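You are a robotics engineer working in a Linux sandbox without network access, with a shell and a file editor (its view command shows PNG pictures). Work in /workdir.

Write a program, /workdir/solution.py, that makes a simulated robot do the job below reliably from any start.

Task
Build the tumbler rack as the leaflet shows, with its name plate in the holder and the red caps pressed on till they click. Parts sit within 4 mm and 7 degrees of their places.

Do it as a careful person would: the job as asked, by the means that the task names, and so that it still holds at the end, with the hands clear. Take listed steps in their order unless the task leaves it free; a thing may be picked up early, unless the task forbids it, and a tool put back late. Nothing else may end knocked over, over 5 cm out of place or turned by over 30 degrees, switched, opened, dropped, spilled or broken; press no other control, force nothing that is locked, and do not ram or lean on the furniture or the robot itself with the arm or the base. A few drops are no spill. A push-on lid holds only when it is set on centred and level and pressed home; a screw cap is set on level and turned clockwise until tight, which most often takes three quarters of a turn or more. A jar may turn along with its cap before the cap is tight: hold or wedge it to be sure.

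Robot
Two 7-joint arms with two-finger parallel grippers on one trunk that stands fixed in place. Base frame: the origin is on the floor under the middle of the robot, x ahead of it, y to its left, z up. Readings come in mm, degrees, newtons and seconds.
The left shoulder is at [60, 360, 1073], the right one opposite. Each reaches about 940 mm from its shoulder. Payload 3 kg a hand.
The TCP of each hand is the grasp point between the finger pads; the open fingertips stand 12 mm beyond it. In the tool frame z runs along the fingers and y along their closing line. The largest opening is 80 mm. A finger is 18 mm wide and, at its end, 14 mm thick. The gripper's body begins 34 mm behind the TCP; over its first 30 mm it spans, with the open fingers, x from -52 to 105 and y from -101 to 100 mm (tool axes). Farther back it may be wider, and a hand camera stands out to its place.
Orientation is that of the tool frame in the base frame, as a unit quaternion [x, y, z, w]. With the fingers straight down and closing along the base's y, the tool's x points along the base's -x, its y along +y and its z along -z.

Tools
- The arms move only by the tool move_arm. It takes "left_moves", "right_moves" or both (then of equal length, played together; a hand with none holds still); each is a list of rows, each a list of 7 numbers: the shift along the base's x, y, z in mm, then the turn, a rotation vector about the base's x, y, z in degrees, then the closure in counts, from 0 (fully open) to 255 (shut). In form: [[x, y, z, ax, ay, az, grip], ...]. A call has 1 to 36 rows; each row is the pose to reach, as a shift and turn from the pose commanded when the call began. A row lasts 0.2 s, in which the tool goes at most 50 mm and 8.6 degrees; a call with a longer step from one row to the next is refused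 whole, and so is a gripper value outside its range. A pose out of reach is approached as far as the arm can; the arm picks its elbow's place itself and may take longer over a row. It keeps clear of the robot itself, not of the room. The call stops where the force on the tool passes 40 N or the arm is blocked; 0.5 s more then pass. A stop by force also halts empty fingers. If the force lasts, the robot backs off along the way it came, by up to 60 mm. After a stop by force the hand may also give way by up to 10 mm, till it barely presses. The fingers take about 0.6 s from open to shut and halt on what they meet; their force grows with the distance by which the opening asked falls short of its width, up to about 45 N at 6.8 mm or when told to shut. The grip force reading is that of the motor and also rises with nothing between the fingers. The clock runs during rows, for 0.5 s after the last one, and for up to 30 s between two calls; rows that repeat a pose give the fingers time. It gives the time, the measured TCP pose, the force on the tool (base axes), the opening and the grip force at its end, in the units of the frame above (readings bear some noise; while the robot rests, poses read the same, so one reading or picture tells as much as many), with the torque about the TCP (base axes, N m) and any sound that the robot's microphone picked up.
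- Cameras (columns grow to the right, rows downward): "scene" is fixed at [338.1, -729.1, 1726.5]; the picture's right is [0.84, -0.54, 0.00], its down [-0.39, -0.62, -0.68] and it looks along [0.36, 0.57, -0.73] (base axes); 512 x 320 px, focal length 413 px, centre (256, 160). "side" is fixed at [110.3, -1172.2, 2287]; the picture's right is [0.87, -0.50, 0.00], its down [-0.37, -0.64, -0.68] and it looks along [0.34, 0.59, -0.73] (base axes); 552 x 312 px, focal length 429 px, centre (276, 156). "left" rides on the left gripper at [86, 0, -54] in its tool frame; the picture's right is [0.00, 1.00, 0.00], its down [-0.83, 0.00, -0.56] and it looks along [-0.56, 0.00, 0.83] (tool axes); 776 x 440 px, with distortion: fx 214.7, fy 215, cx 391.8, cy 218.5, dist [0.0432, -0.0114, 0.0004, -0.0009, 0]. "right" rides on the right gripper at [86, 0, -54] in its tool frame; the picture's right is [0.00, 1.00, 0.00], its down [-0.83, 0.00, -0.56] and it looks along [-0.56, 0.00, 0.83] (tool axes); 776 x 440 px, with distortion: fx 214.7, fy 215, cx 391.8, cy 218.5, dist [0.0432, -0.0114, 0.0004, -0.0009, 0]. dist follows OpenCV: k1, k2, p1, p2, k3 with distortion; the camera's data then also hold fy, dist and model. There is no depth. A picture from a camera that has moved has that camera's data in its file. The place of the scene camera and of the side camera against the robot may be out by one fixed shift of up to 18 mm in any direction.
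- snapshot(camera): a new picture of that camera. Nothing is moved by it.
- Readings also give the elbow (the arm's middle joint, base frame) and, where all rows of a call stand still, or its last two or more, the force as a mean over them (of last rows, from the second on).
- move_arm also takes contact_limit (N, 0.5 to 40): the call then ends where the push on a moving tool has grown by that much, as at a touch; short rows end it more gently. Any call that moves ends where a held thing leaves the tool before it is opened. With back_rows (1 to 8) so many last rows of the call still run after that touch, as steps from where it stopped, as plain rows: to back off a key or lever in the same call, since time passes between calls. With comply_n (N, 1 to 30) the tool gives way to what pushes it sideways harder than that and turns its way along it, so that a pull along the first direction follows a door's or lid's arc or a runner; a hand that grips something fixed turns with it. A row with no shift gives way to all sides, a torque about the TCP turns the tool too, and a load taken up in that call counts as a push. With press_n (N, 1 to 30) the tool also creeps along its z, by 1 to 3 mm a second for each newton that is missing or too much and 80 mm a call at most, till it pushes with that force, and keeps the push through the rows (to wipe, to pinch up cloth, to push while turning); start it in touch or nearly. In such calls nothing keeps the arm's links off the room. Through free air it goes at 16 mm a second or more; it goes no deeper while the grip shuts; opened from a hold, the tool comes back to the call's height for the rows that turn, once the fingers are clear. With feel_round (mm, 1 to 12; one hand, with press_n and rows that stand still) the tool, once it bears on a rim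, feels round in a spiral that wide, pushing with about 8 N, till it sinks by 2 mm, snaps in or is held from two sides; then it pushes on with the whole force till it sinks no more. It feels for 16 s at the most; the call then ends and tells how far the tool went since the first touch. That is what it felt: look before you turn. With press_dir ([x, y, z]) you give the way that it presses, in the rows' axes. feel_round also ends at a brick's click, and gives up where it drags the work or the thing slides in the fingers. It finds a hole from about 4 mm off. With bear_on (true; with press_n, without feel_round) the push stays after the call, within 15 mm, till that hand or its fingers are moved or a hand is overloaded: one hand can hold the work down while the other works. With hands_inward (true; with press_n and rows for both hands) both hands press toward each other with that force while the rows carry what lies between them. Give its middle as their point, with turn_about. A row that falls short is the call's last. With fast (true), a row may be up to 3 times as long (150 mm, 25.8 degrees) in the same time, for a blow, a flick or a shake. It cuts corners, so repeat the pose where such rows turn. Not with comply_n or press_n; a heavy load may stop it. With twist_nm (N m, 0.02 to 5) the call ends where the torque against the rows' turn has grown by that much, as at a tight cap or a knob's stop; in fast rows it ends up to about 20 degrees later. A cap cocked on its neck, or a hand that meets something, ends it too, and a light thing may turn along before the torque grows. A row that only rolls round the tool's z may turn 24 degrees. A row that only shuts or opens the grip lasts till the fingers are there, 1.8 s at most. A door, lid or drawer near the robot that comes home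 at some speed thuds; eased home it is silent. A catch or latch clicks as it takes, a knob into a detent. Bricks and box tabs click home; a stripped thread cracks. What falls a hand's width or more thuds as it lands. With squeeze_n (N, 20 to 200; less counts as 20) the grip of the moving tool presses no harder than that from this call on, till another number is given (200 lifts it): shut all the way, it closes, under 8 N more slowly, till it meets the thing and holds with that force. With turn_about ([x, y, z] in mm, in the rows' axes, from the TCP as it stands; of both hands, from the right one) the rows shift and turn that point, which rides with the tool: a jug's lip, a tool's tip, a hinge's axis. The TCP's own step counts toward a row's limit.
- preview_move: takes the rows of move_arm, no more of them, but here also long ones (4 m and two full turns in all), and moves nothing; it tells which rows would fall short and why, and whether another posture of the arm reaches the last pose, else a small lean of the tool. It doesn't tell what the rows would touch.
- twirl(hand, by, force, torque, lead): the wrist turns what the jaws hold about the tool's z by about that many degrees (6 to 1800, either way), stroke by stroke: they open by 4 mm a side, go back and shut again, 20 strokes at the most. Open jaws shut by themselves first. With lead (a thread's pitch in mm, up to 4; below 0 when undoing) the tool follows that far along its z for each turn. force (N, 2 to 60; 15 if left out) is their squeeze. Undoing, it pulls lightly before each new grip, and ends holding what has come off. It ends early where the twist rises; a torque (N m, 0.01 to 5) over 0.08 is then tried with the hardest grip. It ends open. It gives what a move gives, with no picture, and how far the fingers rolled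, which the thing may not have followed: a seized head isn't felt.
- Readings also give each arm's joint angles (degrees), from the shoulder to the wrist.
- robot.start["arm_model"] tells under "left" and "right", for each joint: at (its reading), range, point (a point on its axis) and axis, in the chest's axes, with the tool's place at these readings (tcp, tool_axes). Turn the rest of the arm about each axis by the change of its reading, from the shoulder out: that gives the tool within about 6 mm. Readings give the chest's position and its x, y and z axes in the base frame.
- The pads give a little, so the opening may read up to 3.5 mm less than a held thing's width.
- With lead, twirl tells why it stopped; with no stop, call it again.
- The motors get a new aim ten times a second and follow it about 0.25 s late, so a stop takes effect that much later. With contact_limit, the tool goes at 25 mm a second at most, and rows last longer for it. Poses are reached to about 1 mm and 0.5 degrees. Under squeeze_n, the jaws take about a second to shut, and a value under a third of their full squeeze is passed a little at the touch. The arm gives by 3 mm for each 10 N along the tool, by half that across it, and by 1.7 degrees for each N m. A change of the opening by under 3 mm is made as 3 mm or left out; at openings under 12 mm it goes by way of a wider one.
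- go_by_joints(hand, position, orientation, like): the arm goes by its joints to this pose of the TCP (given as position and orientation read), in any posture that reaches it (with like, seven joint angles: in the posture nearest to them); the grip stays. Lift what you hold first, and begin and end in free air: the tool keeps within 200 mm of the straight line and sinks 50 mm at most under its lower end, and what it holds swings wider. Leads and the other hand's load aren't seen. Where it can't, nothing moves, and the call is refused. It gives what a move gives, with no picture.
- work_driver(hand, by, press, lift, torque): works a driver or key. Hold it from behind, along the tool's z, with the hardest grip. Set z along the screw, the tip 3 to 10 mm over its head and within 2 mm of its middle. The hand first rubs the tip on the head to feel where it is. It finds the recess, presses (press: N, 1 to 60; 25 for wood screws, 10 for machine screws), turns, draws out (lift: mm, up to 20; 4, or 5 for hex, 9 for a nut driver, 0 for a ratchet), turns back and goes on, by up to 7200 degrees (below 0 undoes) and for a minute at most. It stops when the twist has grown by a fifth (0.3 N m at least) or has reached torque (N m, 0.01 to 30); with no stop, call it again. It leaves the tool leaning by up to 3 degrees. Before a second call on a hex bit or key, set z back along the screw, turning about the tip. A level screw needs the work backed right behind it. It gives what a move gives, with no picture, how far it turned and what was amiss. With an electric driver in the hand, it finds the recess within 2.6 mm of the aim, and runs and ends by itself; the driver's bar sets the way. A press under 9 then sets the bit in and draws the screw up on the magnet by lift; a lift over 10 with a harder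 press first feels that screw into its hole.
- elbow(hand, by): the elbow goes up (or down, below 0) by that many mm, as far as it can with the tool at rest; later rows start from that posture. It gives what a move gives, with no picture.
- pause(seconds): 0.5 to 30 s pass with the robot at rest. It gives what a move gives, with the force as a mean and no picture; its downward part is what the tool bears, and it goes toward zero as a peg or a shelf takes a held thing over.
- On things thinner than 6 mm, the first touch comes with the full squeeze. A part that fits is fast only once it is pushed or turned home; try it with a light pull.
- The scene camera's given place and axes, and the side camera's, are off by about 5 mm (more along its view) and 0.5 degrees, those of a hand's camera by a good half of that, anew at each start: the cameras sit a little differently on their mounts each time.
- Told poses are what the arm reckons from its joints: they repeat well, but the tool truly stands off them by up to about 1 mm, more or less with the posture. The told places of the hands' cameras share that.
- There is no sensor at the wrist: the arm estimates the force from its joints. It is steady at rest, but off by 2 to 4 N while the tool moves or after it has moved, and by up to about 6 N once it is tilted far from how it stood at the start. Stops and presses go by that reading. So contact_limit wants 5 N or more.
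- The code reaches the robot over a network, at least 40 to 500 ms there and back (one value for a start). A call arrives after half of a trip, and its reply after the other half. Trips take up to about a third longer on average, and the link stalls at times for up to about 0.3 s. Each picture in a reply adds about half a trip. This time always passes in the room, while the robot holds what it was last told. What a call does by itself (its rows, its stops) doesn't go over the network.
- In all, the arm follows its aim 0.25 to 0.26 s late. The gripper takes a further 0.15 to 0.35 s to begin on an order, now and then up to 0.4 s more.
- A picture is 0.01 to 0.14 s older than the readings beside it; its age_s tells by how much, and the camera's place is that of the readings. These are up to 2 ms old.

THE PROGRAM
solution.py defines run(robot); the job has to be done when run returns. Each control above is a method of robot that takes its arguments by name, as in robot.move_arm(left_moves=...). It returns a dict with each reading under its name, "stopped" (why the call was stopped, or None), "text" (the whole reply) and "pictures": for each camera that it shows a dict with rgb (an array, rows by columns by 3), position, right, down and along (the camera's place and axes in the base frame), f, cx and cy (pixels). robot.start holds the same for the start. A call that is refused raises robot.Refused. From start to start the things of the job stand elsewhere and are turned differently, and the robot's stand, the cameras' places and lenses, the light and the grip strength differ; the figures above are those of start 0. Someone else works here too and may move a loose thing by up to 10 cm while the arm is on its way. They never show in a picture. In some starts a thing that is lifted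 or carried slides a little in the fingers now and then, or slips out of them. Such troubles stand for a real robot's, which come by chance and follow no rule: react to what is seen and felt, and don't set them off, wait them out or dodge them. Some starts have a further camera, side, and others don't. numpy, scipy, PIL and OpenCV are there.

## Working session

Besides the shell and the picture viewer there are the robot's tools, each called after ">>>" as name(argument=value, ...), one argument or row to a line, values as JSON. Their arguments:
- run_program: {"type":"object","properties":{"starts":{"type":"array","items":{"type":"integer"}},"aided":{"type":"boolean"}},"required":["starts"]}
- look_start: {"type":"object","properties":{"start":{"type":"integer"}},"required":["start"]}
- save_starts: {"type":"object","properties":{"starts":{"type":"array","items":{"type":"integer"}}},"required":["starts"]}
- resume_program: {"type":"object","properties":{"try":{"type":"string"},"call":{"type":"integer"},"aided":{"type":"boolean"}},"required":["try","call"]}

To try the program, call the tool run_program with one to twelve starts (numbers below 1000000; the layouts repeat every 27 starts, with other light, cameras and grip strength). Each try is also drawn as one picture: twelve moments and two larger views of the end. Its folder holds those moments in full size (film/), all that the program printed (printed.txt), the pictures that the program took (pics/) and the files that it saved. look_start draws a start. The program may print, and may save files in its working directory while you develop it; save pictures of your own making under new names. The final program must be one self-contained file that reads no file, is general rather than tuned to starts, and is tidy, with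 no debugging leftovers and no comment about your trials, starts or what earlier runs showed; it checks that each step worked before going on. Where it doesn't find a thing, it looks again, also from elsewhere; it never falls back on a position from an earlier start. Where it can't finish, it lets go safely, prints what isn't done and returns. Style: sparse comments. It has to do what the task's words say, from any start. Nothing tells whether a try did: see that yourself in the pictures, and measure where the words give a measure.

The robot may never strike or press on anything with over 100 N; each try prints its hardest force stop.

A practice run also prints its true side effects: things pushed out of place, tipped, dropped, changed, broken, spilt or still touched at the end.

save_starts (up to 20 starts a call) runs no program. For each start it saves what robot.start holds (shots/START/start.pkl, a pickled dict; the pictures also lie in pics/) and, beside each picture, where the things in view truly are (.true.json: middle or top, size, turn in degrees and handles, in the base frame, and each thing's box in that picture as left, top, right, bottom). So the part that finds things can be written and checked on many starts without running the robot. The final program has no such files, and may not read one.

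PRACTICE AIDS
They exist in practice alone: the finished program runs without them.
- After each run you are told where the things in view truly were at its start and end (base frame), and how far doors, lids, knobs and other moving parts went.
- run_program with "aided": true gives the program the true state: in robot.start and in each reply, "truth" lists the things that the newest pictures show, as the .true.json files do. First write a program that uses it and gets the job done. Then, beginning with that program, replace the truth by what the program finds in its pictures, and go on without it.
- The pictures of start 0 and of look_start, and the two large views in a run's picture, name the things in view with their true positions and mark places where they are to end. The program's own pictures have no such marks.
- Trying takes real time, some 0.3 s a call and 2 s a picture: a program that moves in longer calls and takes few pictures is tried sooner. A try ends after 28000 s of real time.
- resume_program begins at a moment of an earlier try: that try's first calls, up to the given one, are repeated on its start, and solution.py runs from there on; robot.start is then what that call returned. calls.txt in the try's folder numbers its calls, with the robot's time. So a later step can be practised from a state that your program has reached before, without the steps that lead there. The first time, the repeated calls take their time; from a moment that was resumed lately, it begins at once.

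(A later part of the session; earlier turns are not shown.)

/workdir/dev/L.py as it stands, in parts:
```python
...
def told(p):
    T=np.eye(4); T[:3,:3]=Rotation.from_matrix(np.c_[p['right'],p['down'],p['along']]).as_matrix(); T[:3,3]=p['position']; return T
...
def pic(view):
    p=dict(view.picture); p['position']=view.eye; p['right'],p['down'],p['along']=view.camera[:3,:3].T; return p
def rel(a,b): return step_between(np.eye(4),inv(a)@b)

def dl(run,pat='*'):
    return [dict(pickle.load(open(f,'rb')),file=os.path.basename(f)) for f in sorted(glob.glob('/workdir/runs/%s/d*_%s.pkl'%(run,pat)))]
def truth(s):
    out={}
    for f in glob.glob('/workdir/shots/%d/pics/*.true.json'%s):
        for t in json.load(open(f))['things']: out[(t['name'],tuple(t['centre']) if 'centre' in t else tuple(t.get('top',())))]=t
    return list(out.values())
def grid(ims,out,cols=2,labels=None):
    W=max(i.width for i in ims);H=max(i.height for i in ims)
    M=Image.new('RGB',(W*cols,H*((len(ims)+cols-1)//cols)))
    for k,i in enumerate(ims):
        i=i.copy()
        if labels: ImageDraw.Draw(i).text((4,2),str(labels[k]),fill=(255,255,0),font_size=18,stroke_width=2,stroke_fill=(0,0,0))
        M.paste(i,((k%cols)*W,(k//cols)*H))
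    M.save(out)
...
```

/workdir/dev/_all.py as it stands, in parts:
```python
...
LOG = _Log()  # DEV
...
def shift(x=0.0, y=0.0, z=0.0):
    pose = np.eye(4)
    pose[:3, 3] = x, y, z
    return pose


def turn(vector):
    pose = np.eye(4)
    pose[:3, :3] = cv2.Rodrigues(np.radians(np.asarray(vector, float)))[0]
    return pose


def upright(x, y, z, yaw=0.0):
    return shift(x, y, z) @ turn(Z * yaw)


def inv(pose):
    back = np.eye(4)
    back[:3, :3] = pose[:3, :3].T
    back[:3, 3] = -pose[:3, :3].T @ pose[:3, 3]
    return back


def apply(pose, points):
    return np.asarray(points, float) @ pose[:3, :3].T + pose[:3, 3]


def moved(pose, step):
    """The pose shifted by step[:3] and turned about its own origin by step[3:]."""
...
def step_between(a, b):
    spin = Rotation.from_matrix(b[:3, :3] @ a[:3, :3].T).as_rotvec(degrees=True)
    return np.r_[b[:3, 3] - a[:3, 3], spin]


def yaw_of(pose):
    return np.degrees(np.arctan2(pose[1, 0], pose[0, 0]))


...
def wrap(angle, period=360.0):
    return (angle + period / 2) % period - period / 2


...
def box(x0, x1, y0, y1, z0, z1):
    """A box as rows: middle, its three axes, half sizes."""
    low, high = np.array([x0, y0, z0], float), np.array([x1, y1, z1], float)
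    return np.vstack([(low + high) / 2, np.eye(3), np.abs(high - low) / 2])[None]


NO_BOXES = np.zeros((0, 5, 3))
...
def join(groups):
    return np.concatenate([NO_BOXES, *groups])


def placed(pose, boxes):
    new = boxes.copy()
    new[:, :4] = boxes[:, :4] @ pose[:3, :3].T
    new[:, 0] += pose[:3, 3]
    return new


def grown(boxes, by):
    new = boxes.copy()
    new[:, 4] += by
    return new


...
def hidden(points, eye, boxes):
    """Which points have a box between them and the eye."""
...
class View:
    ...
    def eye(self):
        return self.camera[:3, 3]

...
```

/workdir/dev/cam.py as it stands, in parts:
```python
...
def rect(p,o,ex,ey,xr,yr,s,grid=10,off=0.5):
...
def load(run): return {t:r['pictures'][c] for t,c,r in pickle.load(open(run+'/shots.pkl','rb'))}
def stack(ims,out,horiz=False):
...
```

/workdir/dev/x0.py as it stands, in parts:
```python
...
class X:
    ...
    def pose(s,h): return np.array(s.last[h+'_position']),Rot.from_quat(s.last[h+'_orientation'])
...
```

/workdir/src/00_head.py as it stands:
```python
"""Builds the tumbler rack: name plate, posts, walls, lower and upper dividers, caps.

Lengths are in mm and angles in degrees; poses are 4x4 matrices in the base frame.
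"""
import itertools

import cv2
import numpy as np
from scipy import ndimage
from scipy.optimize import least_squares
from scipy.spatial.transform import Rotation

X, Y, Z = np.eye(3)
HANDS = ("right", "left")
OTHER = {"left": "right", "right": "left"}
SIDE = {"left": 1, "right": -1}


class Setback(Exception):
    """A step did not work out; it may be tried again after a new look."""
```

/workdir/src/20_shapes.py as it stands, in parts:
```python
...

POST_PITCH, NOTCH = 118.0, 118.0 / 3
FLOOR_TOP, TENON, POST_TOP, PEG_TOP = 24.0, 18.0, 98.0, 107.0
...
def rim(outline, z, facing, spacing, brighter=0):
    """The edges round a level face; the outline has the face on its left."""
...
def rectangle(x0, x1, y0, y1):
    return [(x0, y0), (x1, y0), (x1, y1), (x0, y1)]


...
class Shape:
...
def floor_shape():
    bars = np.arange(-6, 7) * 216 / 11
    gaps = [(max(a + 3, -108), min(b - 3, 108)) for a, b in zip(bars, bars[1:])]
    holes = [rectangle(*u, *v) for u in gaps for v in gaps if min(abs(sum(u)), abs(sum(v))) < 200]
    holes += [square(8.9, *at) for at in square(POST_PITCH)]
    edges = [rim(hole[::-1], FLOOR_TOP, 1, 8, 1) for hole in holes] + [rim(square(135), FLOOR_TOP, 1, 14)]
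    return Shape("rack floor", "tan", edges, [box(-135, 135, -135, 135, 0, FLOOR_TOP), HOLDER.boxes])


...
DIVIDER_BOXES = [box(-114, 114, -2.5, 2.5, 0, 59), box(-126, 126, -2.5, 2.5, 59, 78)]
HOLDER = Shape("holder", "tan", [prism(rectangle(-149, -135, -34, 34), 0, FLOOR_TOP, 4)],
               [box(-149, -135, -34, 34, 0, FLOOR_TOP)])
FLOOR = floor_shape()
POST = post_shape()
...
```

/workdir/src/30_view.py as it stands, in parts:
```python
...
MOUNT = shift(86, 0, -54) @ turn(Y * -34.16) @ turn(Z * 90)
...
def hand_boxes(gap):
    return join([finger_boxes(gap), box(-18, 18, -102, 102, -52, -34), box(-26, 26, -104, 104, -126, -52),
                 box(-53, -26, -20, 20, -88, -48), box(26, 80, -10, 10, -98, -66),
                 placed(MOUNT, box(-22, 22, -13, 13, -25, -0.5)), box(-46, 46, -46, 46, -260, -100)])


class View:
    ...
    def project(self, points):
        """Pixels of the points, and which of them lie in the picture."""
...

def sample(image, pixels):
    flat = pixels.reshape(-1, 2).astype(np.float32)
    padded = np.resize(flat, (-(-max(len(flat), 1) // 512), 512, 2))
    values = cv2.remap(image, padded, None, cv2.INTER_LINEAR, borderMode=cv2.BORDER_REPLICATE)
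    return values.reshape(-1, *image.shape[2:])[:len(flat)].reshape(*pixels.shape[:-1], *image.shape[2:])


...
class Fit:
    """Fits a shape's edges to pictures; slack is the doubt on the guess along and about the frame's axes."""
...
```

View /workdir/v/a.png

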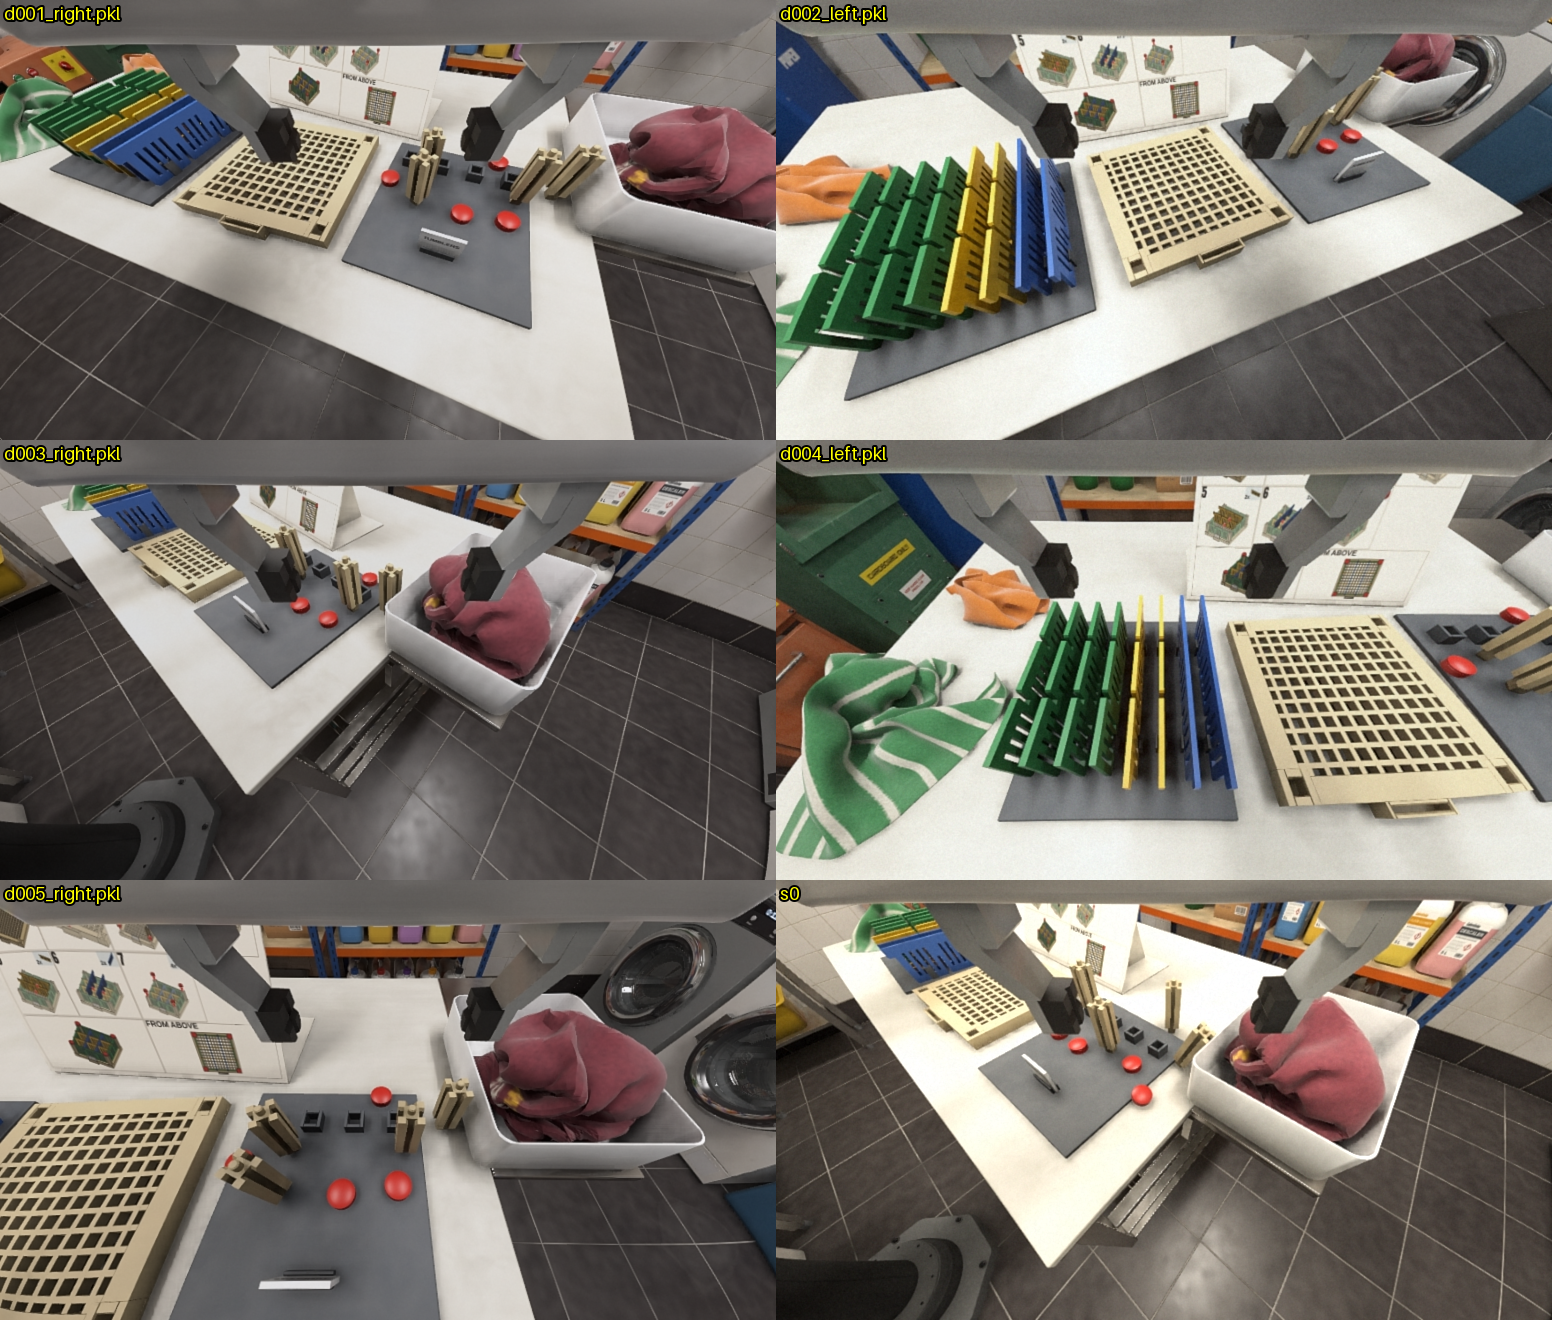

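```bash
cd /workdir/dev && cat > t4.py <<'EOF'
from L import *
S=[0,4,9,11,13,16,17,18,19,21,23,24]
def hsv(rgb):
    rgb=cv2.GaussianBlur(rgb.astype(np.float32),(0,0),0.8)
    hi,lo=rgb.max(-1),rgb.min(-1)
    grey=(hi<235)&(hi>70)&(hi-lo<0.2*hi)
    cast=np.median(rgb[grey]/rgb[grey].mean(-1,keepdims=True),0)
    return cv2.cvtColor((rgb/cast/255).astype(np.float32),cv2.COLOR_RGB2HSV),cast
ims=[]
for s in S:
    d=dl('007_start%d'%s)[4]
    H,cast=hsv(d['picture']['rgb']); print(s,cast)
    h,sa,v=H.transpose(2,0,1)
    out=(d['picture']['rgb']*0.4).astype(np.uint8)
    out[(abs(wrap(h-40))<22)&(sa>0.13)&(sa<0.62)&(v>0.08)]=(255,200,120)
    out[(abs(wrap(h-2))<10)&(sa>0.55)&(v>0.3)]=(255,0,0)
    ims.append(Image.fromarray(np.hstack([out[::-1,::-1][120:400,120:520],d['picture']['rgb'][::-1,::-1][120:400,120:520]])))
grid(ims,'/workdir/v/a.png',2,S)
EOF
python3 t4.py
```

```text
0 [1.07 1.01 0.92]
4 [1.03 1.   0.96]
9 [1.04 1.01 0.95]
11 [1.04 1.01 0.95]
13 [1.04 1.   0.96]
16 [1.05 1.   0.95]
17 [1.05 1.01 0.94]
18 [1.01 0.99 0.99]
19 [1.1  0.97 0.93]
21 [1.05 1.   0.95]
23 [1.04 1.02 0.94]
24 [0.97 1.03 1.  ]
```

View /workdir/v/a.png

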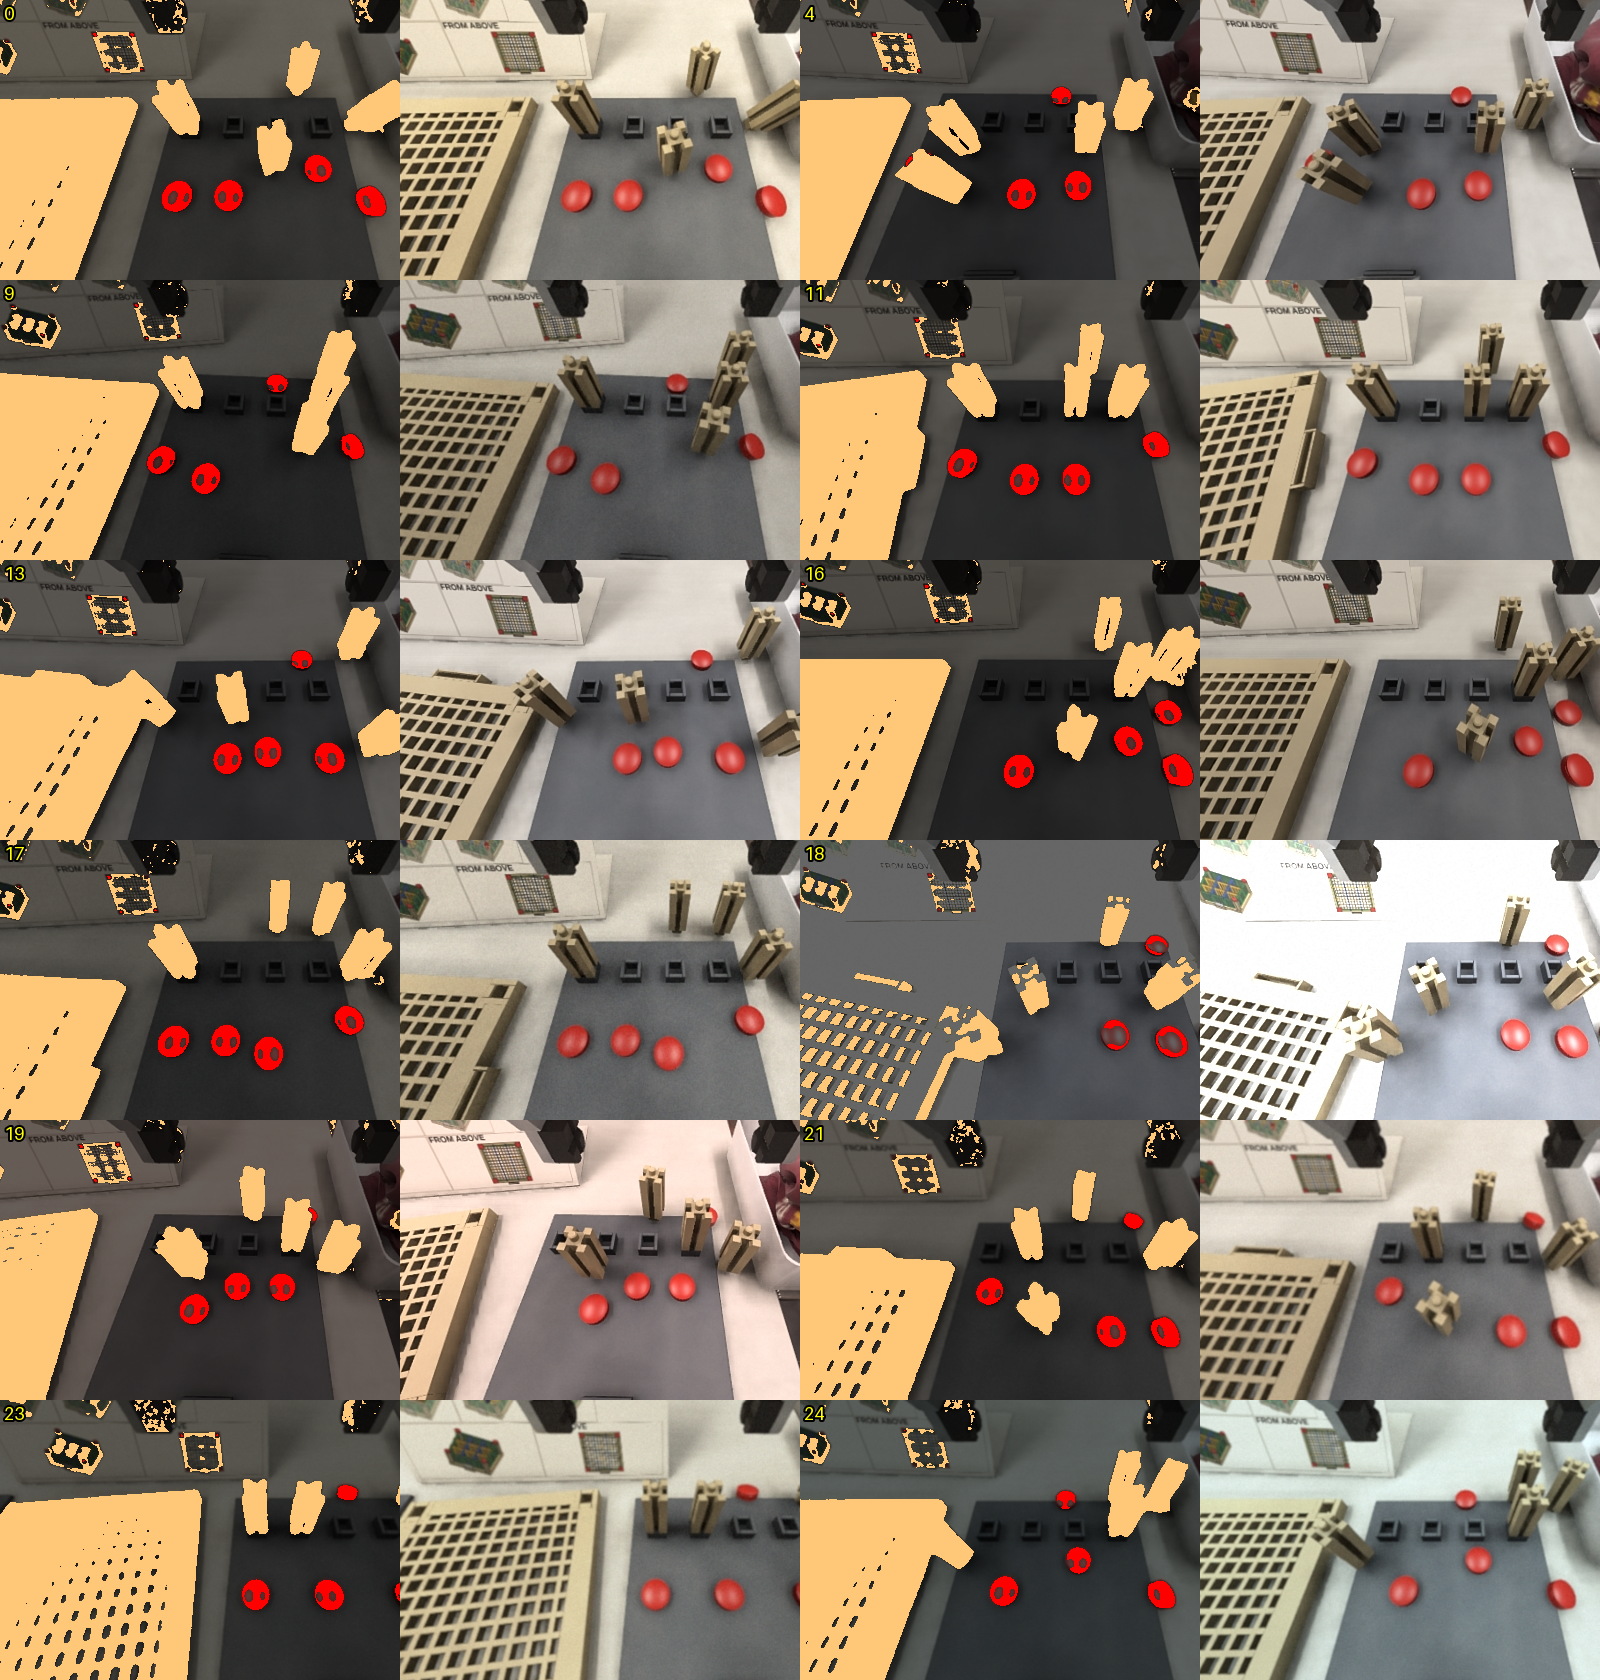

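```bash
cd /workdir && cat > src/40_find.py <<'EOF'
# ---------------------------------------------------------------- finding things

def lattice(low, high, step):
    return np.stack(np.meshgrid(*[np.arange(a, b + 0.01, step) for a, b in zip(low, high)], indexing="ij"), -1)


def match_turned(image, points, pattern, radius, yaws):
    """Level poses at which pattern(x, y) matches an image of the level points, best first."""
    step = points[1, 0, 0] - points[0, 0, 0]
    half = int(radius / step)
    local = lattice((-half * step, -half * step, 0), (half * step, half * step, 0), step)[:, :, 0]
    found = []
    for yaw in yaws:
        x, y, _ = apply(turn(Z * -yaw), local).transpose(2, 0, 1)
        match = cv2.filter2D(np.float32(image), -1, np.float32(pattern(x, y)), borderType=cv2.BORDER_CONSTANT)
        for at in zip(*np.nonzero((match == ndimage.maximum_filter(match, 7)) & (match > 0.85 * match.max()))):
            found.append((match[at], upright(*points[at], yaw)))
    return [pose for _, pose in sorted(found, key=lambda f: -f[0])]


def find_floor(views, table):
    def holes(x, y):
        bars = np.maximum(np.cos(x * 2 * np.pi / GRID), np.cos(y * 2 * np.pi / GRID))
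        return (bars - 0.4) * (np.maximum(abs(x), abs(y)) < 108)

    points = lattice((480, -330, table + FLOOR_TOP), (1020, 330, table + FLOOR_TOP), 2.0)[:, :, 0]
    image = 0
    for view in views:
        pixels, clear = view.sees(points)
        light = np.log(sample(view.rgb, pixels).mean(-1) + 15)
        image = image + np.clip(light - cv2.GaussianBlur(light, (0, 0), 5), -0.3, 0.3) * clear
    fits = [Fit(FLOOR, guess @ shift(z=-FLOOR_TOP), views, (4, 4, 4, 0.3, 0.3, 2), reaches=(3, 2), play=2)
            for guess in match_turned(image, points, holes, 155, np.arange(-45, 45, 1.5))[:10]]
    best = max(fits, key=lambda f: f.score, default=None)
    if best is None or best.score < 0.55:
        return None
    sides = [best.pose @ turn(Z * yaw) for yaw in (0, 90, 180, 270)]
    scores = [Fit(HOLDER, side, views, (1, 1, 1, 0.1, 0.1, 0.1), reaches=(3, 2), play=2).score for side in sides]
    LOG('floor', best.score, np.round([f.score * 100 for f in fits]), 'holder', np.round(np.array(scores) * 100))  # DEV
    return sides[int(np.argmax(scores))]


EOF
python3 - <<'EOF'
import re
p='/workdir/src/20_shapes.py'; s=open(p).read()
s=s.replace("POST_PITCH, NOTCH = 118.0, 118.0 / 3","POST_PITCH, NOTCH, GRID = 118.0, 118.0 / 3, 216 / 11").replace("bars = np.arange(-6, 7) * 216 / 11","bars = np.arange(-6, 7) * GRID")
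open(p,'w').write(s)
p='/workdir/src/30_view.py'; s=open(p).read()
s=s.replace('''

def sample(image''','''
    def sees(self, points, screens=NO_BOXES):
        pixels, clear = self.project(points)
        clear[clear] = ~hidden(points[clear], self.eye, join([self.screens, screens]))
        return pixels, clear


def sample(image''',1)
open(p,'w').write(s)
EOF
cat >> dev/L.py <<'EOF'
SURV=[0,4,9,11,13,16,17,18,19,21,23,24]
def mkview(d,mount=None):
    return View(d['picture'],d['tool']@mount if mount is not None else told(d['picture']),join([placed(d['tool'],grown(hand_boxes(d['gap'])[:8],3)),d['other']]))
EOF
cd dev && cat > t5.py <<'EOF'
from L import *
import cam
ims=[]
for s in SURV:
    D=dl('007_start%d'%s); V=[mkview(d) for d in D]
    t=time.time(); F=find_floor(V[:2]+V[3:],740); print(s,time.time()-t,F[:3,3],yaw_of(F),[(t['centre'],t['yaw']) for t in truth(s) if t['name']=='rack floor'])
    print('   told mount',rel(MOUNT,inv(D[0]['tool'])@told(D[0]['picture'])),rel(MOUNT,inv(D[1]['tool'])@told(D[1]['picture'])))
    if s in (4,11,17,13):
        for k in (0,1,3,4):
            f=Fit(FLOOR,F,[V[k]],(5,5,5,1,1,1)); P=f.pose
            ims.append(cam.rect(pic(V[k]),apply(P,[0,0,24]),P[:3,1],P[:3,0],(-42,42),(-158,-126),4.6))
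grid(ims,'/workdir/v/a.png',4)
EOF
python3 t5.py
```

```text
floor 0.75 [75. 63. 62. 62. 64. 56. 56. 74. 56. 57.] holder [55. 28. 33. 49.]
0 0.9086668491363525 [779.19  37.23 741.37] 1.2132561782213547 [([771.0, 38.0, 752.0], -89.0)]
   told mount [-1.41  0.27  0.3  -0.09 -0.02  0.09] [ 0.34 -0.95 -1.04 -0.01  0.05 -0.07]
floor 0.93 [93. 76. 77. 76. 77. 70. 66. 93. 66. 65.] holder [68. 37. 30. 55.]
4 0.902019739151001 [780.62  78.26 738.84] 3.134024687514028 [([774.0, 77.0, 752.0], -87.0)]
   told mount [-0.14  0.72  0.29 -0.17  0.    0.02] [-1.11 -0.59 -1.24 -0.19  0.1  -0.17]
floor 0.72 [70. 61. 57. 72. 61. 58. 61. 51. 64. 49.] holder [57. 40. 38. 48.]
9 0.8971824645996094 [782.34  14.52 737.12] -4.273169379021028 [([771.0, 14.0, 752.0], -94.0)]
   told mount [-0.31 -0.72 -0.44 -0.04 -0.07  0.01] [ 0.9   0.3  -0.51 -0.18  0.01  0.01]
floor 0.61 [58. 42. 49. 47. 56. 47. 46. 50. 61. 49.] holder [24. 32. 36. 21.]
11 0.8980886936187744 [771.37  55.23 743.15] -169.4890373667028 [([776.0, 27.0, 752.0], 10.0)]
   told mount [ 0.8  -1.25 -0.94 -0.04 -0.04  0.01] [ 0.9   0.89 -0.6  -0.02  0.04 -0.09]
floor 0.62 [62. 51. 51. 54. 62. 50. 49. 56. 43. 51.] holder [39. 36. 39. 52.]
13 0.8870871067047119 [753.6   22.86 741.03] -98.01686348791719 [([756.0, 23.0, 752.0], 82.0)]
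   told mount [ 1.05 -0.57 -0.35 -0.18  0.03  0.07] [-0.13  1.38  0.14 -0.15  0.06  0.06]
floor 0.93 [93. 78. 78. 75. 78. 66. 67. 68. 93. 68.] holder [70. 41. 30. 53.]
16 0.8690109252929688 [777.43  20.46 741.62] -0.2215108072168081 [([771.0, 23.0, 752.0], -90.0)]
   told mount [ 1.23 -0.38 -0.69 -0.06  0.01  0.04] [-0.16  0.72  0.12 -0.16  0.03 -0.03]
floor 0.82 [82. 68. 69. 69. 68. 80. 58. 60. 59. 67.] holder [32. 51. 29. 47.]
17 0.9016833305358887 [723.95  43.72 740.55] 85.70767483924665 [([725.0, 34.0, 752.0], -4.0)]
   told mount [ 1.02 -1.01 -1.03 -0.07 -0.02 -0.1 ] [ 0.32  1.11  0.27 -0.2   0.05 -0.19]
floor 0.70 [70. 59. 57. 59. 50. 53. 54. 57. 47. 69.] holder [47. 35. 37. 41.]
18 0.8944733142852783 [709.53 -17.47 737.64] -11.785392299889923 [([720.0, -19.0, 752.0], 78.0)]
   told mount [-0.95  0.59  1.16 -0.18  0.03 -0.  ] [-0.35 -0.45 -1.07  0.04  0.14 -0.13]
floor 0.92 [92. 92. 76. 77. 77. 75. 74. 75. 74. 77.] holder [63. 39. 27. 49.]
19 0.8517715930938721 [781.04  86.58 737.94] 11.045659688924697 [([776.0, 87.0, 752.0], -79.0)]
   told mount [ 0.57  0.66  0.32 -0.07  0.08  0.02] [-1.    0.42 -0.96  0.05  0.03 -0.02]
floor 0.66 [54. 66. 54. 50. 45. 45. 46. 59. 49. 44.] holder [43. 35. 32. 43.]
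21 0.8896257877349854 [723.32   4.32 737.08] -3.4630164247502497 [([730.0, 4.0, 752.0], 87.0)]
   told mount [-0.79 -2.53 -1.29 -0.18 -0.03  0.07] [ 0.55  0.39 -0.82 -0.02 -0.05  0.02]
floor 0.88 [87. 74. 71. 72. 72. 63. 63. 87. 88. 74.] holder [57. 40. 34. 32.]
23 0.8758807182312012 [783.5  -73.83 740.21] 5.964632073453272 [([776.0, -77.0, 752.0], -84.0)]
   told mount [-1.02 -0.25 -0.57 -0.06  0.08 -0.01] [ 0.66 -0.45 -0.95  0.04  0.07 -0.07]
floor 0.91 [90. 75. 73. 75. 76. 91. 63. 75. 73. 91.] holder [65. 37. 32. 51.]
24 0.8968393802642822 [781.04  24.57 738.67] -0.07990918593261061 [([775.0, 25.0, 752.0], -90.0)]
   told mount [ 1.72 -0.38  0.42  0.01  0.03  0.05] [-1.    1.07  0.69  0.03  0.13 -0.06]
```

View /workdir/v/a.png

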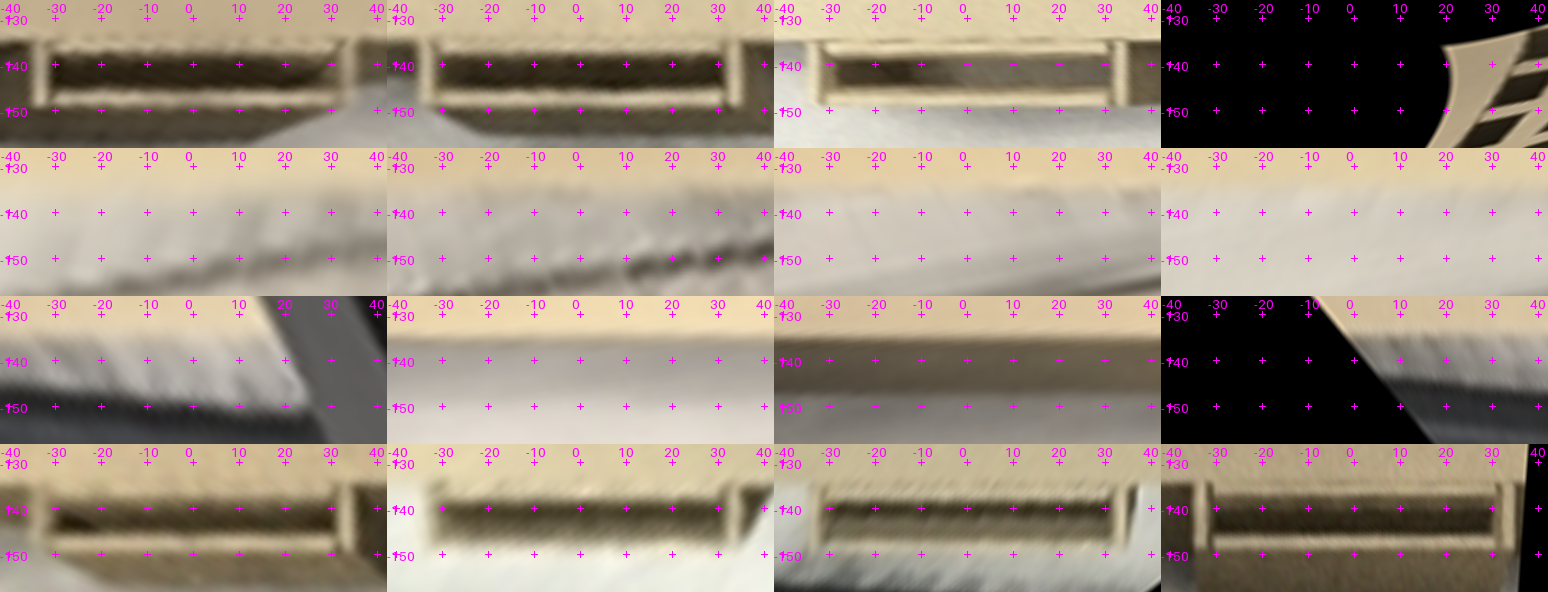

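```bash
cd /workdir && python3 - <<'EOF'
p='/workdir/src/20_shapes.py'; s=open(p).read()
a=s.index('HOLDER = Shape'); b=s.index('FLOOR = floor_shape()')
s=s[:a]+'''HOLDER = Shape("holder", "tan", [rim(rectangle(-146, -138, -31, 31)[::-1], FLOOR_TOP, 1, 3, 1)],
               [box(-149, -135, -34, 34, 0, FLOOR_TOP)])
'''+s[b:]
open(p,'w').write(s)
p='/workdir/src/40_find.py'; s=open(p).read()
a=s.index('def find_floor')
s=s[:a]+'''def find_floor(view, shape=FLOOR, yaw=0.0):
    """Seeks the floor's grid all over one picture; its turn is found within 45 degrees of yaw."""
    def bars(x, y):
        waves = np.maximum(np.cos(x * 2 * np.pi / GRID), np.cos(y * 2 * np.pi / GRID))
        return (waves - 0.4) * (np.maximum(abs(x), abs(y)) < 108)

    points = lattice((440, -340, TABLE + FLOOR_TOP), (1020, 340, TABLE + FLOOR_TOP), 2.0)[:, :, 0]
    pixels, clear = view.sees(points)
    light = np.log(sample(view.rgb, pixels).mean(-1) + 15)
    detail = np.clip(light - cv2.GaussianBlur(light, (0, 0), 5), -0.25, 0.25) * clear

    def best_of(guesses):
        return max((Fit(shape, g, [view], (5, 5, 4, 0.5, 0.5, 2), reaches=(3, 2, 2)) for g in guesses),
                   key=lambda fit: fit.score * min(fit.count, 200))

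    peaks = match_turned(detail, points, bars, 155, yaw + np.arange(-45, 45, 1.5))
    best = best_of([peak @ shift(z=-FLOOR_TOP) for peak in peaks[:6]])
    for _ in range(3):
        best = best_of([best.pose @ shift(i * GRID, j * GRID) for i in (0, -1, 1) for j in (0, -1, 1)])
    return best


def calibrate(sightings):
    """Each hand camera's mount and the floor's pose, from (hand, tool pose, floor seen from the camera)."""
    def unpack(x):
        return {hand: moved(MOUNT, x[6 * k:6 * k + 6]) for k, hand in enumerate(HANDS)}, upright(*x[12:])

    def misses(x):
        mounts, floor = unpack(x)
        steps = [step_between(floor, tool @ mounts[hand] @ seen) / [0.8, 0.8, 0.8, 0.15, 0.15, 0.15]
                 for hand, tool, seen in sightings]
        return np.r_[np.ravel(steps), x[:12] / np.tile([3, 3, 3, 0.4, 0.4, 0.4], 2), (x[14] - TABLE) / 0.5]

    first = sightings[0][1] @ MOUNT @ sightings[0][2]
    result = least_squares(misses, np.r_[np.zeros(12), first[:3, 3], yaw_of(first)], loss="soft_l1", f_scale=2)
    LOG('calib', result.x, '\\n', result.fun[:6 * len(sightings)].reshape(-1, 6))  # DEV
    return unpack(result.x)


'''
open(p,'w').write(s)
p='/workdir/src/00_head.py'; s=open(p).read()
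s=s.replace('X, Y, Z = np.eye(3)\n','X, Y, Z = np.eye(3)\nTABLE = 740.0\n')
open(p,'w').write(s)
EOF
cd dev && cat > t5.py <<'EOF'
from L import *
import cam
ims=[]; out={}
for s in SURV:
    D=dl('007_start%d'%s); V=[mkview(d,MOUNT) for d in D]
    t=time.time(); fits=[find_floor(v) for v in V]
    print(s,'%.1fs'%(time.time()-t),[(round(f.score,2),f.count) for f in fits])
    good=[k for k,f in enumerate(fits) if f.score>.7 and f.count>300]
    hs=np.array([[Fit(HOLDER,fits[k].pose@turn(Z*a),[V[k]],(.5,.5,.5,.1,.1,.1),reaches=(2,)).score for a in (0,90,180,270)] for k in good]); a=90*hs.sum(0).argmax()
    M,F=calibrate([(D[k]['hand'],D[k]['tool'],inv(V[k].camera)@fits[k].pose@turn(Z*a)) for k in good])
    print('  holder',hs.sum(0),apply(F,[-7,0,0]),yaw_of(F)-90,[(t['centre'],t['yaw']) for t in truth(s) if t['name']=='rack floor'])
    out[s]=M,F
pickle.dump(out,open('calib.pkl','wb'))
EOF
python3 t5.py | sed 's/np.float[0-9]*//g'
```

```text
0 4.2s [((0.92), 510), ((0.85), 635), ((0.89), 189), ((0.9), 664), ((0.95), 534)]
calib [  0.69   2.67   1.49  -0.19   0.2   -0.03   0.54  -1.76  -0.73  -0.15   0.07   0.24 777.28  38.26 740.02   1.02] 
 [[-0.01  0.15  0.13  0.08 -0.39  0.11]
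 [-0.2  -0.13 -0.27 -0.33 -0.65 -0.18]
 [ 0.19  0.34  0.21 -0.05  0.54  0.25]
 [ 0.01 -0.37 -0.    0.04  0.41 -0.18]]
  holder [2.62 0.03 0.52 0.93] [770.28  38.13 740.02] -88.97875624080895 [([771.0, 38.0, 752.0], -89.0)]
4 4.2s [((0.94), 463), ((0.92), 664), ((0.9), 200), ((0.94), 668), ((0.95), 484)]
calib [  2.39  -0.91  -2.49  -0.06  -0.18   0.12   0.31  -0.62  -0.71   0.09  -0.13  -0.05 780.19  77.   739.92   2.98] 
 [[-0.95  0.32  0.1   0.48  0.33  1.25]
 [-0.45 -0.1  -0.35  0.53  0.28 -0.59]
 [ 0.41  0.3   0.29 -0.15 -0.48  0.28]
 [ 1.   -0.54 -0.3  -0.38  0.25 -0.84]]
  holder [2.64 0.98 0.13 0.91] [773.2   76.63 739.92] -87.02147710451307 [([774.0, 77.0, 752.0], -87.0)]
9 4.2s [((0.93), 558), ((0.85), 598), ((0.85), 202), ((0.9), 659), ((0.95), 582)]
calib [  4.18  -0.01  -4.9   -0.02   0.01  -0.03   1.56   1.59  -3.71   0.04  -0.26   0.28 780.54  14.05 739.81  -4.48] 
 [[-0.06  0.68 -0.27 -0.06 -0.19 -0.33]
 [-0.46 -0.59 -0.15 -0.06  0.2   0.05]
 [ 0.37  0.57 -0.13  0.12 -0.01  0.26]
 [ 0.15 -0.65 -0.06  0.27  0.17  0.01]]
  holder [2.69 0.53 0.11 0.09] [773.57  14.6  739.81] -94.48125523137338 [([771.0, 14.0, 752.0], -94.0)]
11 4.2s [((0.93), 511), ((0.96), 628), ((0.89), 218), ((0.92), 659), ((0.95), 531)]
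calib [  0.57  -2.54   0.72  -0.06   0.23  -0.02   1.09  -1.81   4.04   0.05   0.23   0.17 771.15  33.04 740.11 100.38] 
 [[-1.3   0.31 -0.27  0.03 -0.25  0.98]
 [ 0.02  0.08 -0.25 -0.11  0.05 -0.11]
 [ 0.1   0.07  0.57  0.52 -0.1   0.06]
 [ 1.11 -0.47  0.33 -0.45 -0.13 -0.91]]
  holder [0.77 2.62 0.6  0.11] [772.41  26.15 740.11] 10.377013016444096 [([776.0, 27.0, 752.0], 10.0)]
13 4.2s [((0.96), 553), ((0.91), 601), ((0.91), 285), ((0.93), 650), ((0.92), 467)]
calib [ -0.1   -0.88  -1.88  -0.25  -0.05   0.42   1.98  -3.     2.03  -0.27  -0.22   0.1  749.17  22.29 740.   171.84] 
 [[-0.81  0.48 -0.11  0.12 -0.16  0.69]
 [ 0.26  0.1  -0.1   0.1  -0.06  0.44]
 [-0.04  0.06  0.27 -0.34  0.41 -0.55]
 [ 0.56 -0.65 -0.05 -0.26  0.13 -0.57]]
  holder [0.23 0.59 3.76 0.72] [756.1  21.3 740. ] 81.83831764093901 [([756.0, 23.0, 752.0], 82.0)]
16 4.2s [((0.95), 538), ((0.95), 606), ((0.88), 195), ((0.93), 654), ((0.94), 553)]
calib [  2.25  -0.21   2.95  -0.42  -0.01  -0.26  -0.52  -0.42  -1.11  -0.27  -0.07   0.26 775.56  20.81 740.04  -0.31] 
 [[-0.55  0.23  0.39  0.21 -0.06  0.74]
 [-0.35 -0.02 -0.24  0.14  0.24 -0.04]
 [ 0.27  0.17  0.14 -0.25 -0.42  0.12]
 [ 0.63 -0.39 -0.15 -0.58  0.7  -0.85]]
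  holder [2.62 0.45 0.27 0.14] [768.56  20.85 740.04] -90.31391246091403 [([771.0, 23.0, 752.0], -90.0)]
17 4.3s [((0.94), 549), ((0.94), 630), ((0.88), 339), ((0.93), 646), ((0.93), 374)]
calib [ -0.68   1.59   1.64   0.14  -0.23   0.13  -0.23  -0.63  -0.41   0.31   0.16  -0.42 724.61  42.73 740.03  85.93] 
 [[-0.24  0.02  0.16  0.1   0.02  0.27]
 [ 0.09  0.14 -0.03  0.22 -0.04 -0.26]
 [ 0.28  0.02  0.03  0.74  0.49  0.14]
 [-0.06 -0.11 -0.   -0.02 -0.24 -0.14]
 [-0.07 -0.08 -0.05 -0.79  0.44 -0.01]]
  holder [0.45 4.56 0.3  1.47] [724.11  35.75 740.03] -4.069565488718325 [([725.0, 34.0, 752.0], -4.0)]
18 4.4s [((0.9), 627), ((0.94), 590), ((0.83), 392), ((0.94), 581), ((0.86), 397)]
calib [ -1.43   0.72   0.67  -0.14   0.07   0.19   0.65  -0.53  -0.41   0.67  -0.08  -0.24 710.06 -19.47 740.01 168.1 ] 
 [[-0.88  0.44 -0.1   0.06  0.87  0.54]
 [-0.69 -0.1   0.27  0.2   0.02 -0.49]
 [ 0.25 -0.45  0.82  0.89 -0.34  0.73]
 [ 0.67  0.37 -0.31  0.03  0.17 -0.06]
 [ 0.6  -0.26 -0.63 -1.42  0.95 -0.71]]
  holder [0.5  1.24 3.58 0.26] [716.91 -20.91 740.01] 78.09974112769086 [([720.0, -19.0, 752.0], 78.0)]
19 4.0s [((0.94), 446), ((0.95), 664), ((0.88), 180), ((0.93), 668), ((0.94), 471)]
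calib [ -1.84   1.18  -0.75   0.06   0.1   -0.11   0.56   0.42  -4.59   0.06  -0.19   0.04 781.48  87.   739.88  10.93] 
 [[ 0.37 -0.36  0.17  0.21 -0.5  -0.18]
 [-0.12 -0.1  -0.29 -0.27 -0.18  0.12]
 [ 0.13  0.1  -0.03  0.24  0.21 -0.1 ]
 [-0.38  0.37 -0.23  0.32  0.42  0.17]]
  holder [2.6  0.05 0.   0.65] [774.61  85.67 739.88] -79.07127238422365 [([776.0, 87.0, 752.0], -79.0)]
21 3.7s [((0.86), 596), ((0.9), 590), ((0.83), 357), ((0.91), 615), ((0.91), 430)]
calib [ -0.27  -1.76  -6.89  -0.18  -0.01  -0.26   0.97   1.11   0.8    0.17  -0.09  -0.03 723.79   4.36 739.9  176.65] 
 [[-0.75 -0.09 -0.43 -0.36 -0.02  0.06]
 [ 0.35  0.23  0.28 -0.12 -0.54 -0.08]
 [ 0.34  0.35 -0.6   0.79 -1.22  0.16]
 [-0.16 -0.44 -0.2   0.07  0.94 -0.  ]
 [ 0.19 -0.06  0.62  0.48 -0.03 -0.14]]
  holder [0.32 1.25 3.77 0.16] [730.78   3.95 739.9 ] 86.64638202902844 [([730.0, 4.0, 752.0], 87.0)]
23 3.8s [((0.81), 660), ((0.95), 463), ((0.84), 228), ((0.93), 594), ((0.9), 626)]
calib [  1.77  -1.74   0.5    0.12   0.12  -0.11  -0.51   1.64  -0.91   0.19  -0.02   0.12 782.82 -76.12 739.99   5.71] 
 [[-0.11  0.28 -0.06 -0.14 -0.58  0.12]
 [-0.04  0.    0.31 -0.17 -0.04  0.13]
 [-0.01 -0.13 -0.4   0.11  0.21  0.1 ]
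 [ 0.16 -0.16  0.11  0.21  0.48 -0.35]]
  holder [2.17 0.74 0.5  0.47] [775.86 -76.81 739.99] -84.29208501910628 [([776.0, -77.0, 752.0], -84.0)]
24 3.9s [((0.85), 533), ((0.95), 606), ((0.83), 194), ((0.94), 660), ((0.92), 563)]
calib [  1.85  -1.05  -2.43  -0.15   0.1   -0.1   -0.03   0.58  -0.46   0.04  -0.02  -0.11 779.96  24.09 739.92  -0.1 ] 
 [[-0.36  0.1   0.62  0.31 -0.04  0.19]
 [-0.28 -0.24  0.73 -0.1  -0.11 -0.1 ]
 [ 0.18  0.27 -0.78 -0.44  0.46  0.03]
 [ 0.46 -0.13 -0.86  0.09  0.68 -0.12]]
  holder [2.6  0.32 0.02 0.16] [772.96  24.1  739.92] -90.10019624059768 [([775.0, 25.0, 752.0], -90.0)]
```

```bash
cd /workdir/dev && cat > t6.py <<'EOF'
from L import *
import cam
C=pickle.load(open('calib.pkl','rb')); out={}
for s in SURV:
    M,F=C[s]; t=[t for t in truth(s) if t['name']=='rack floor'][0]
    e=np.r_[t['centre'][:2],740]-apply(F,[-7,0,0]); e[2]=0
    M={h:moved(M[h],e*[-1,1,0]) for h in M}; out[s]=M,moved(F,e)
pickle.dump(out,open('calib2.pkl','wb'))
ims=[]
for s in (4,23):
    M,F=out[s]; D=dl('007_start%d'%s); V=[mkview(d,M[d['hand']]) for d in D]
    ims.append(cam.rect(pic(V[4]),(0,0,748),-Y,X,(50,680),(560,1060),1.2,50))
    ims.append(cam.rect(pic(V[3]),(0,0,748),-Y,X,(-660,-30),(560,1060),1.2,50))
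grid(ims,'/workdir/v/a.png',2)
EOF
python3 t6.py
```

```text
(no output)
```

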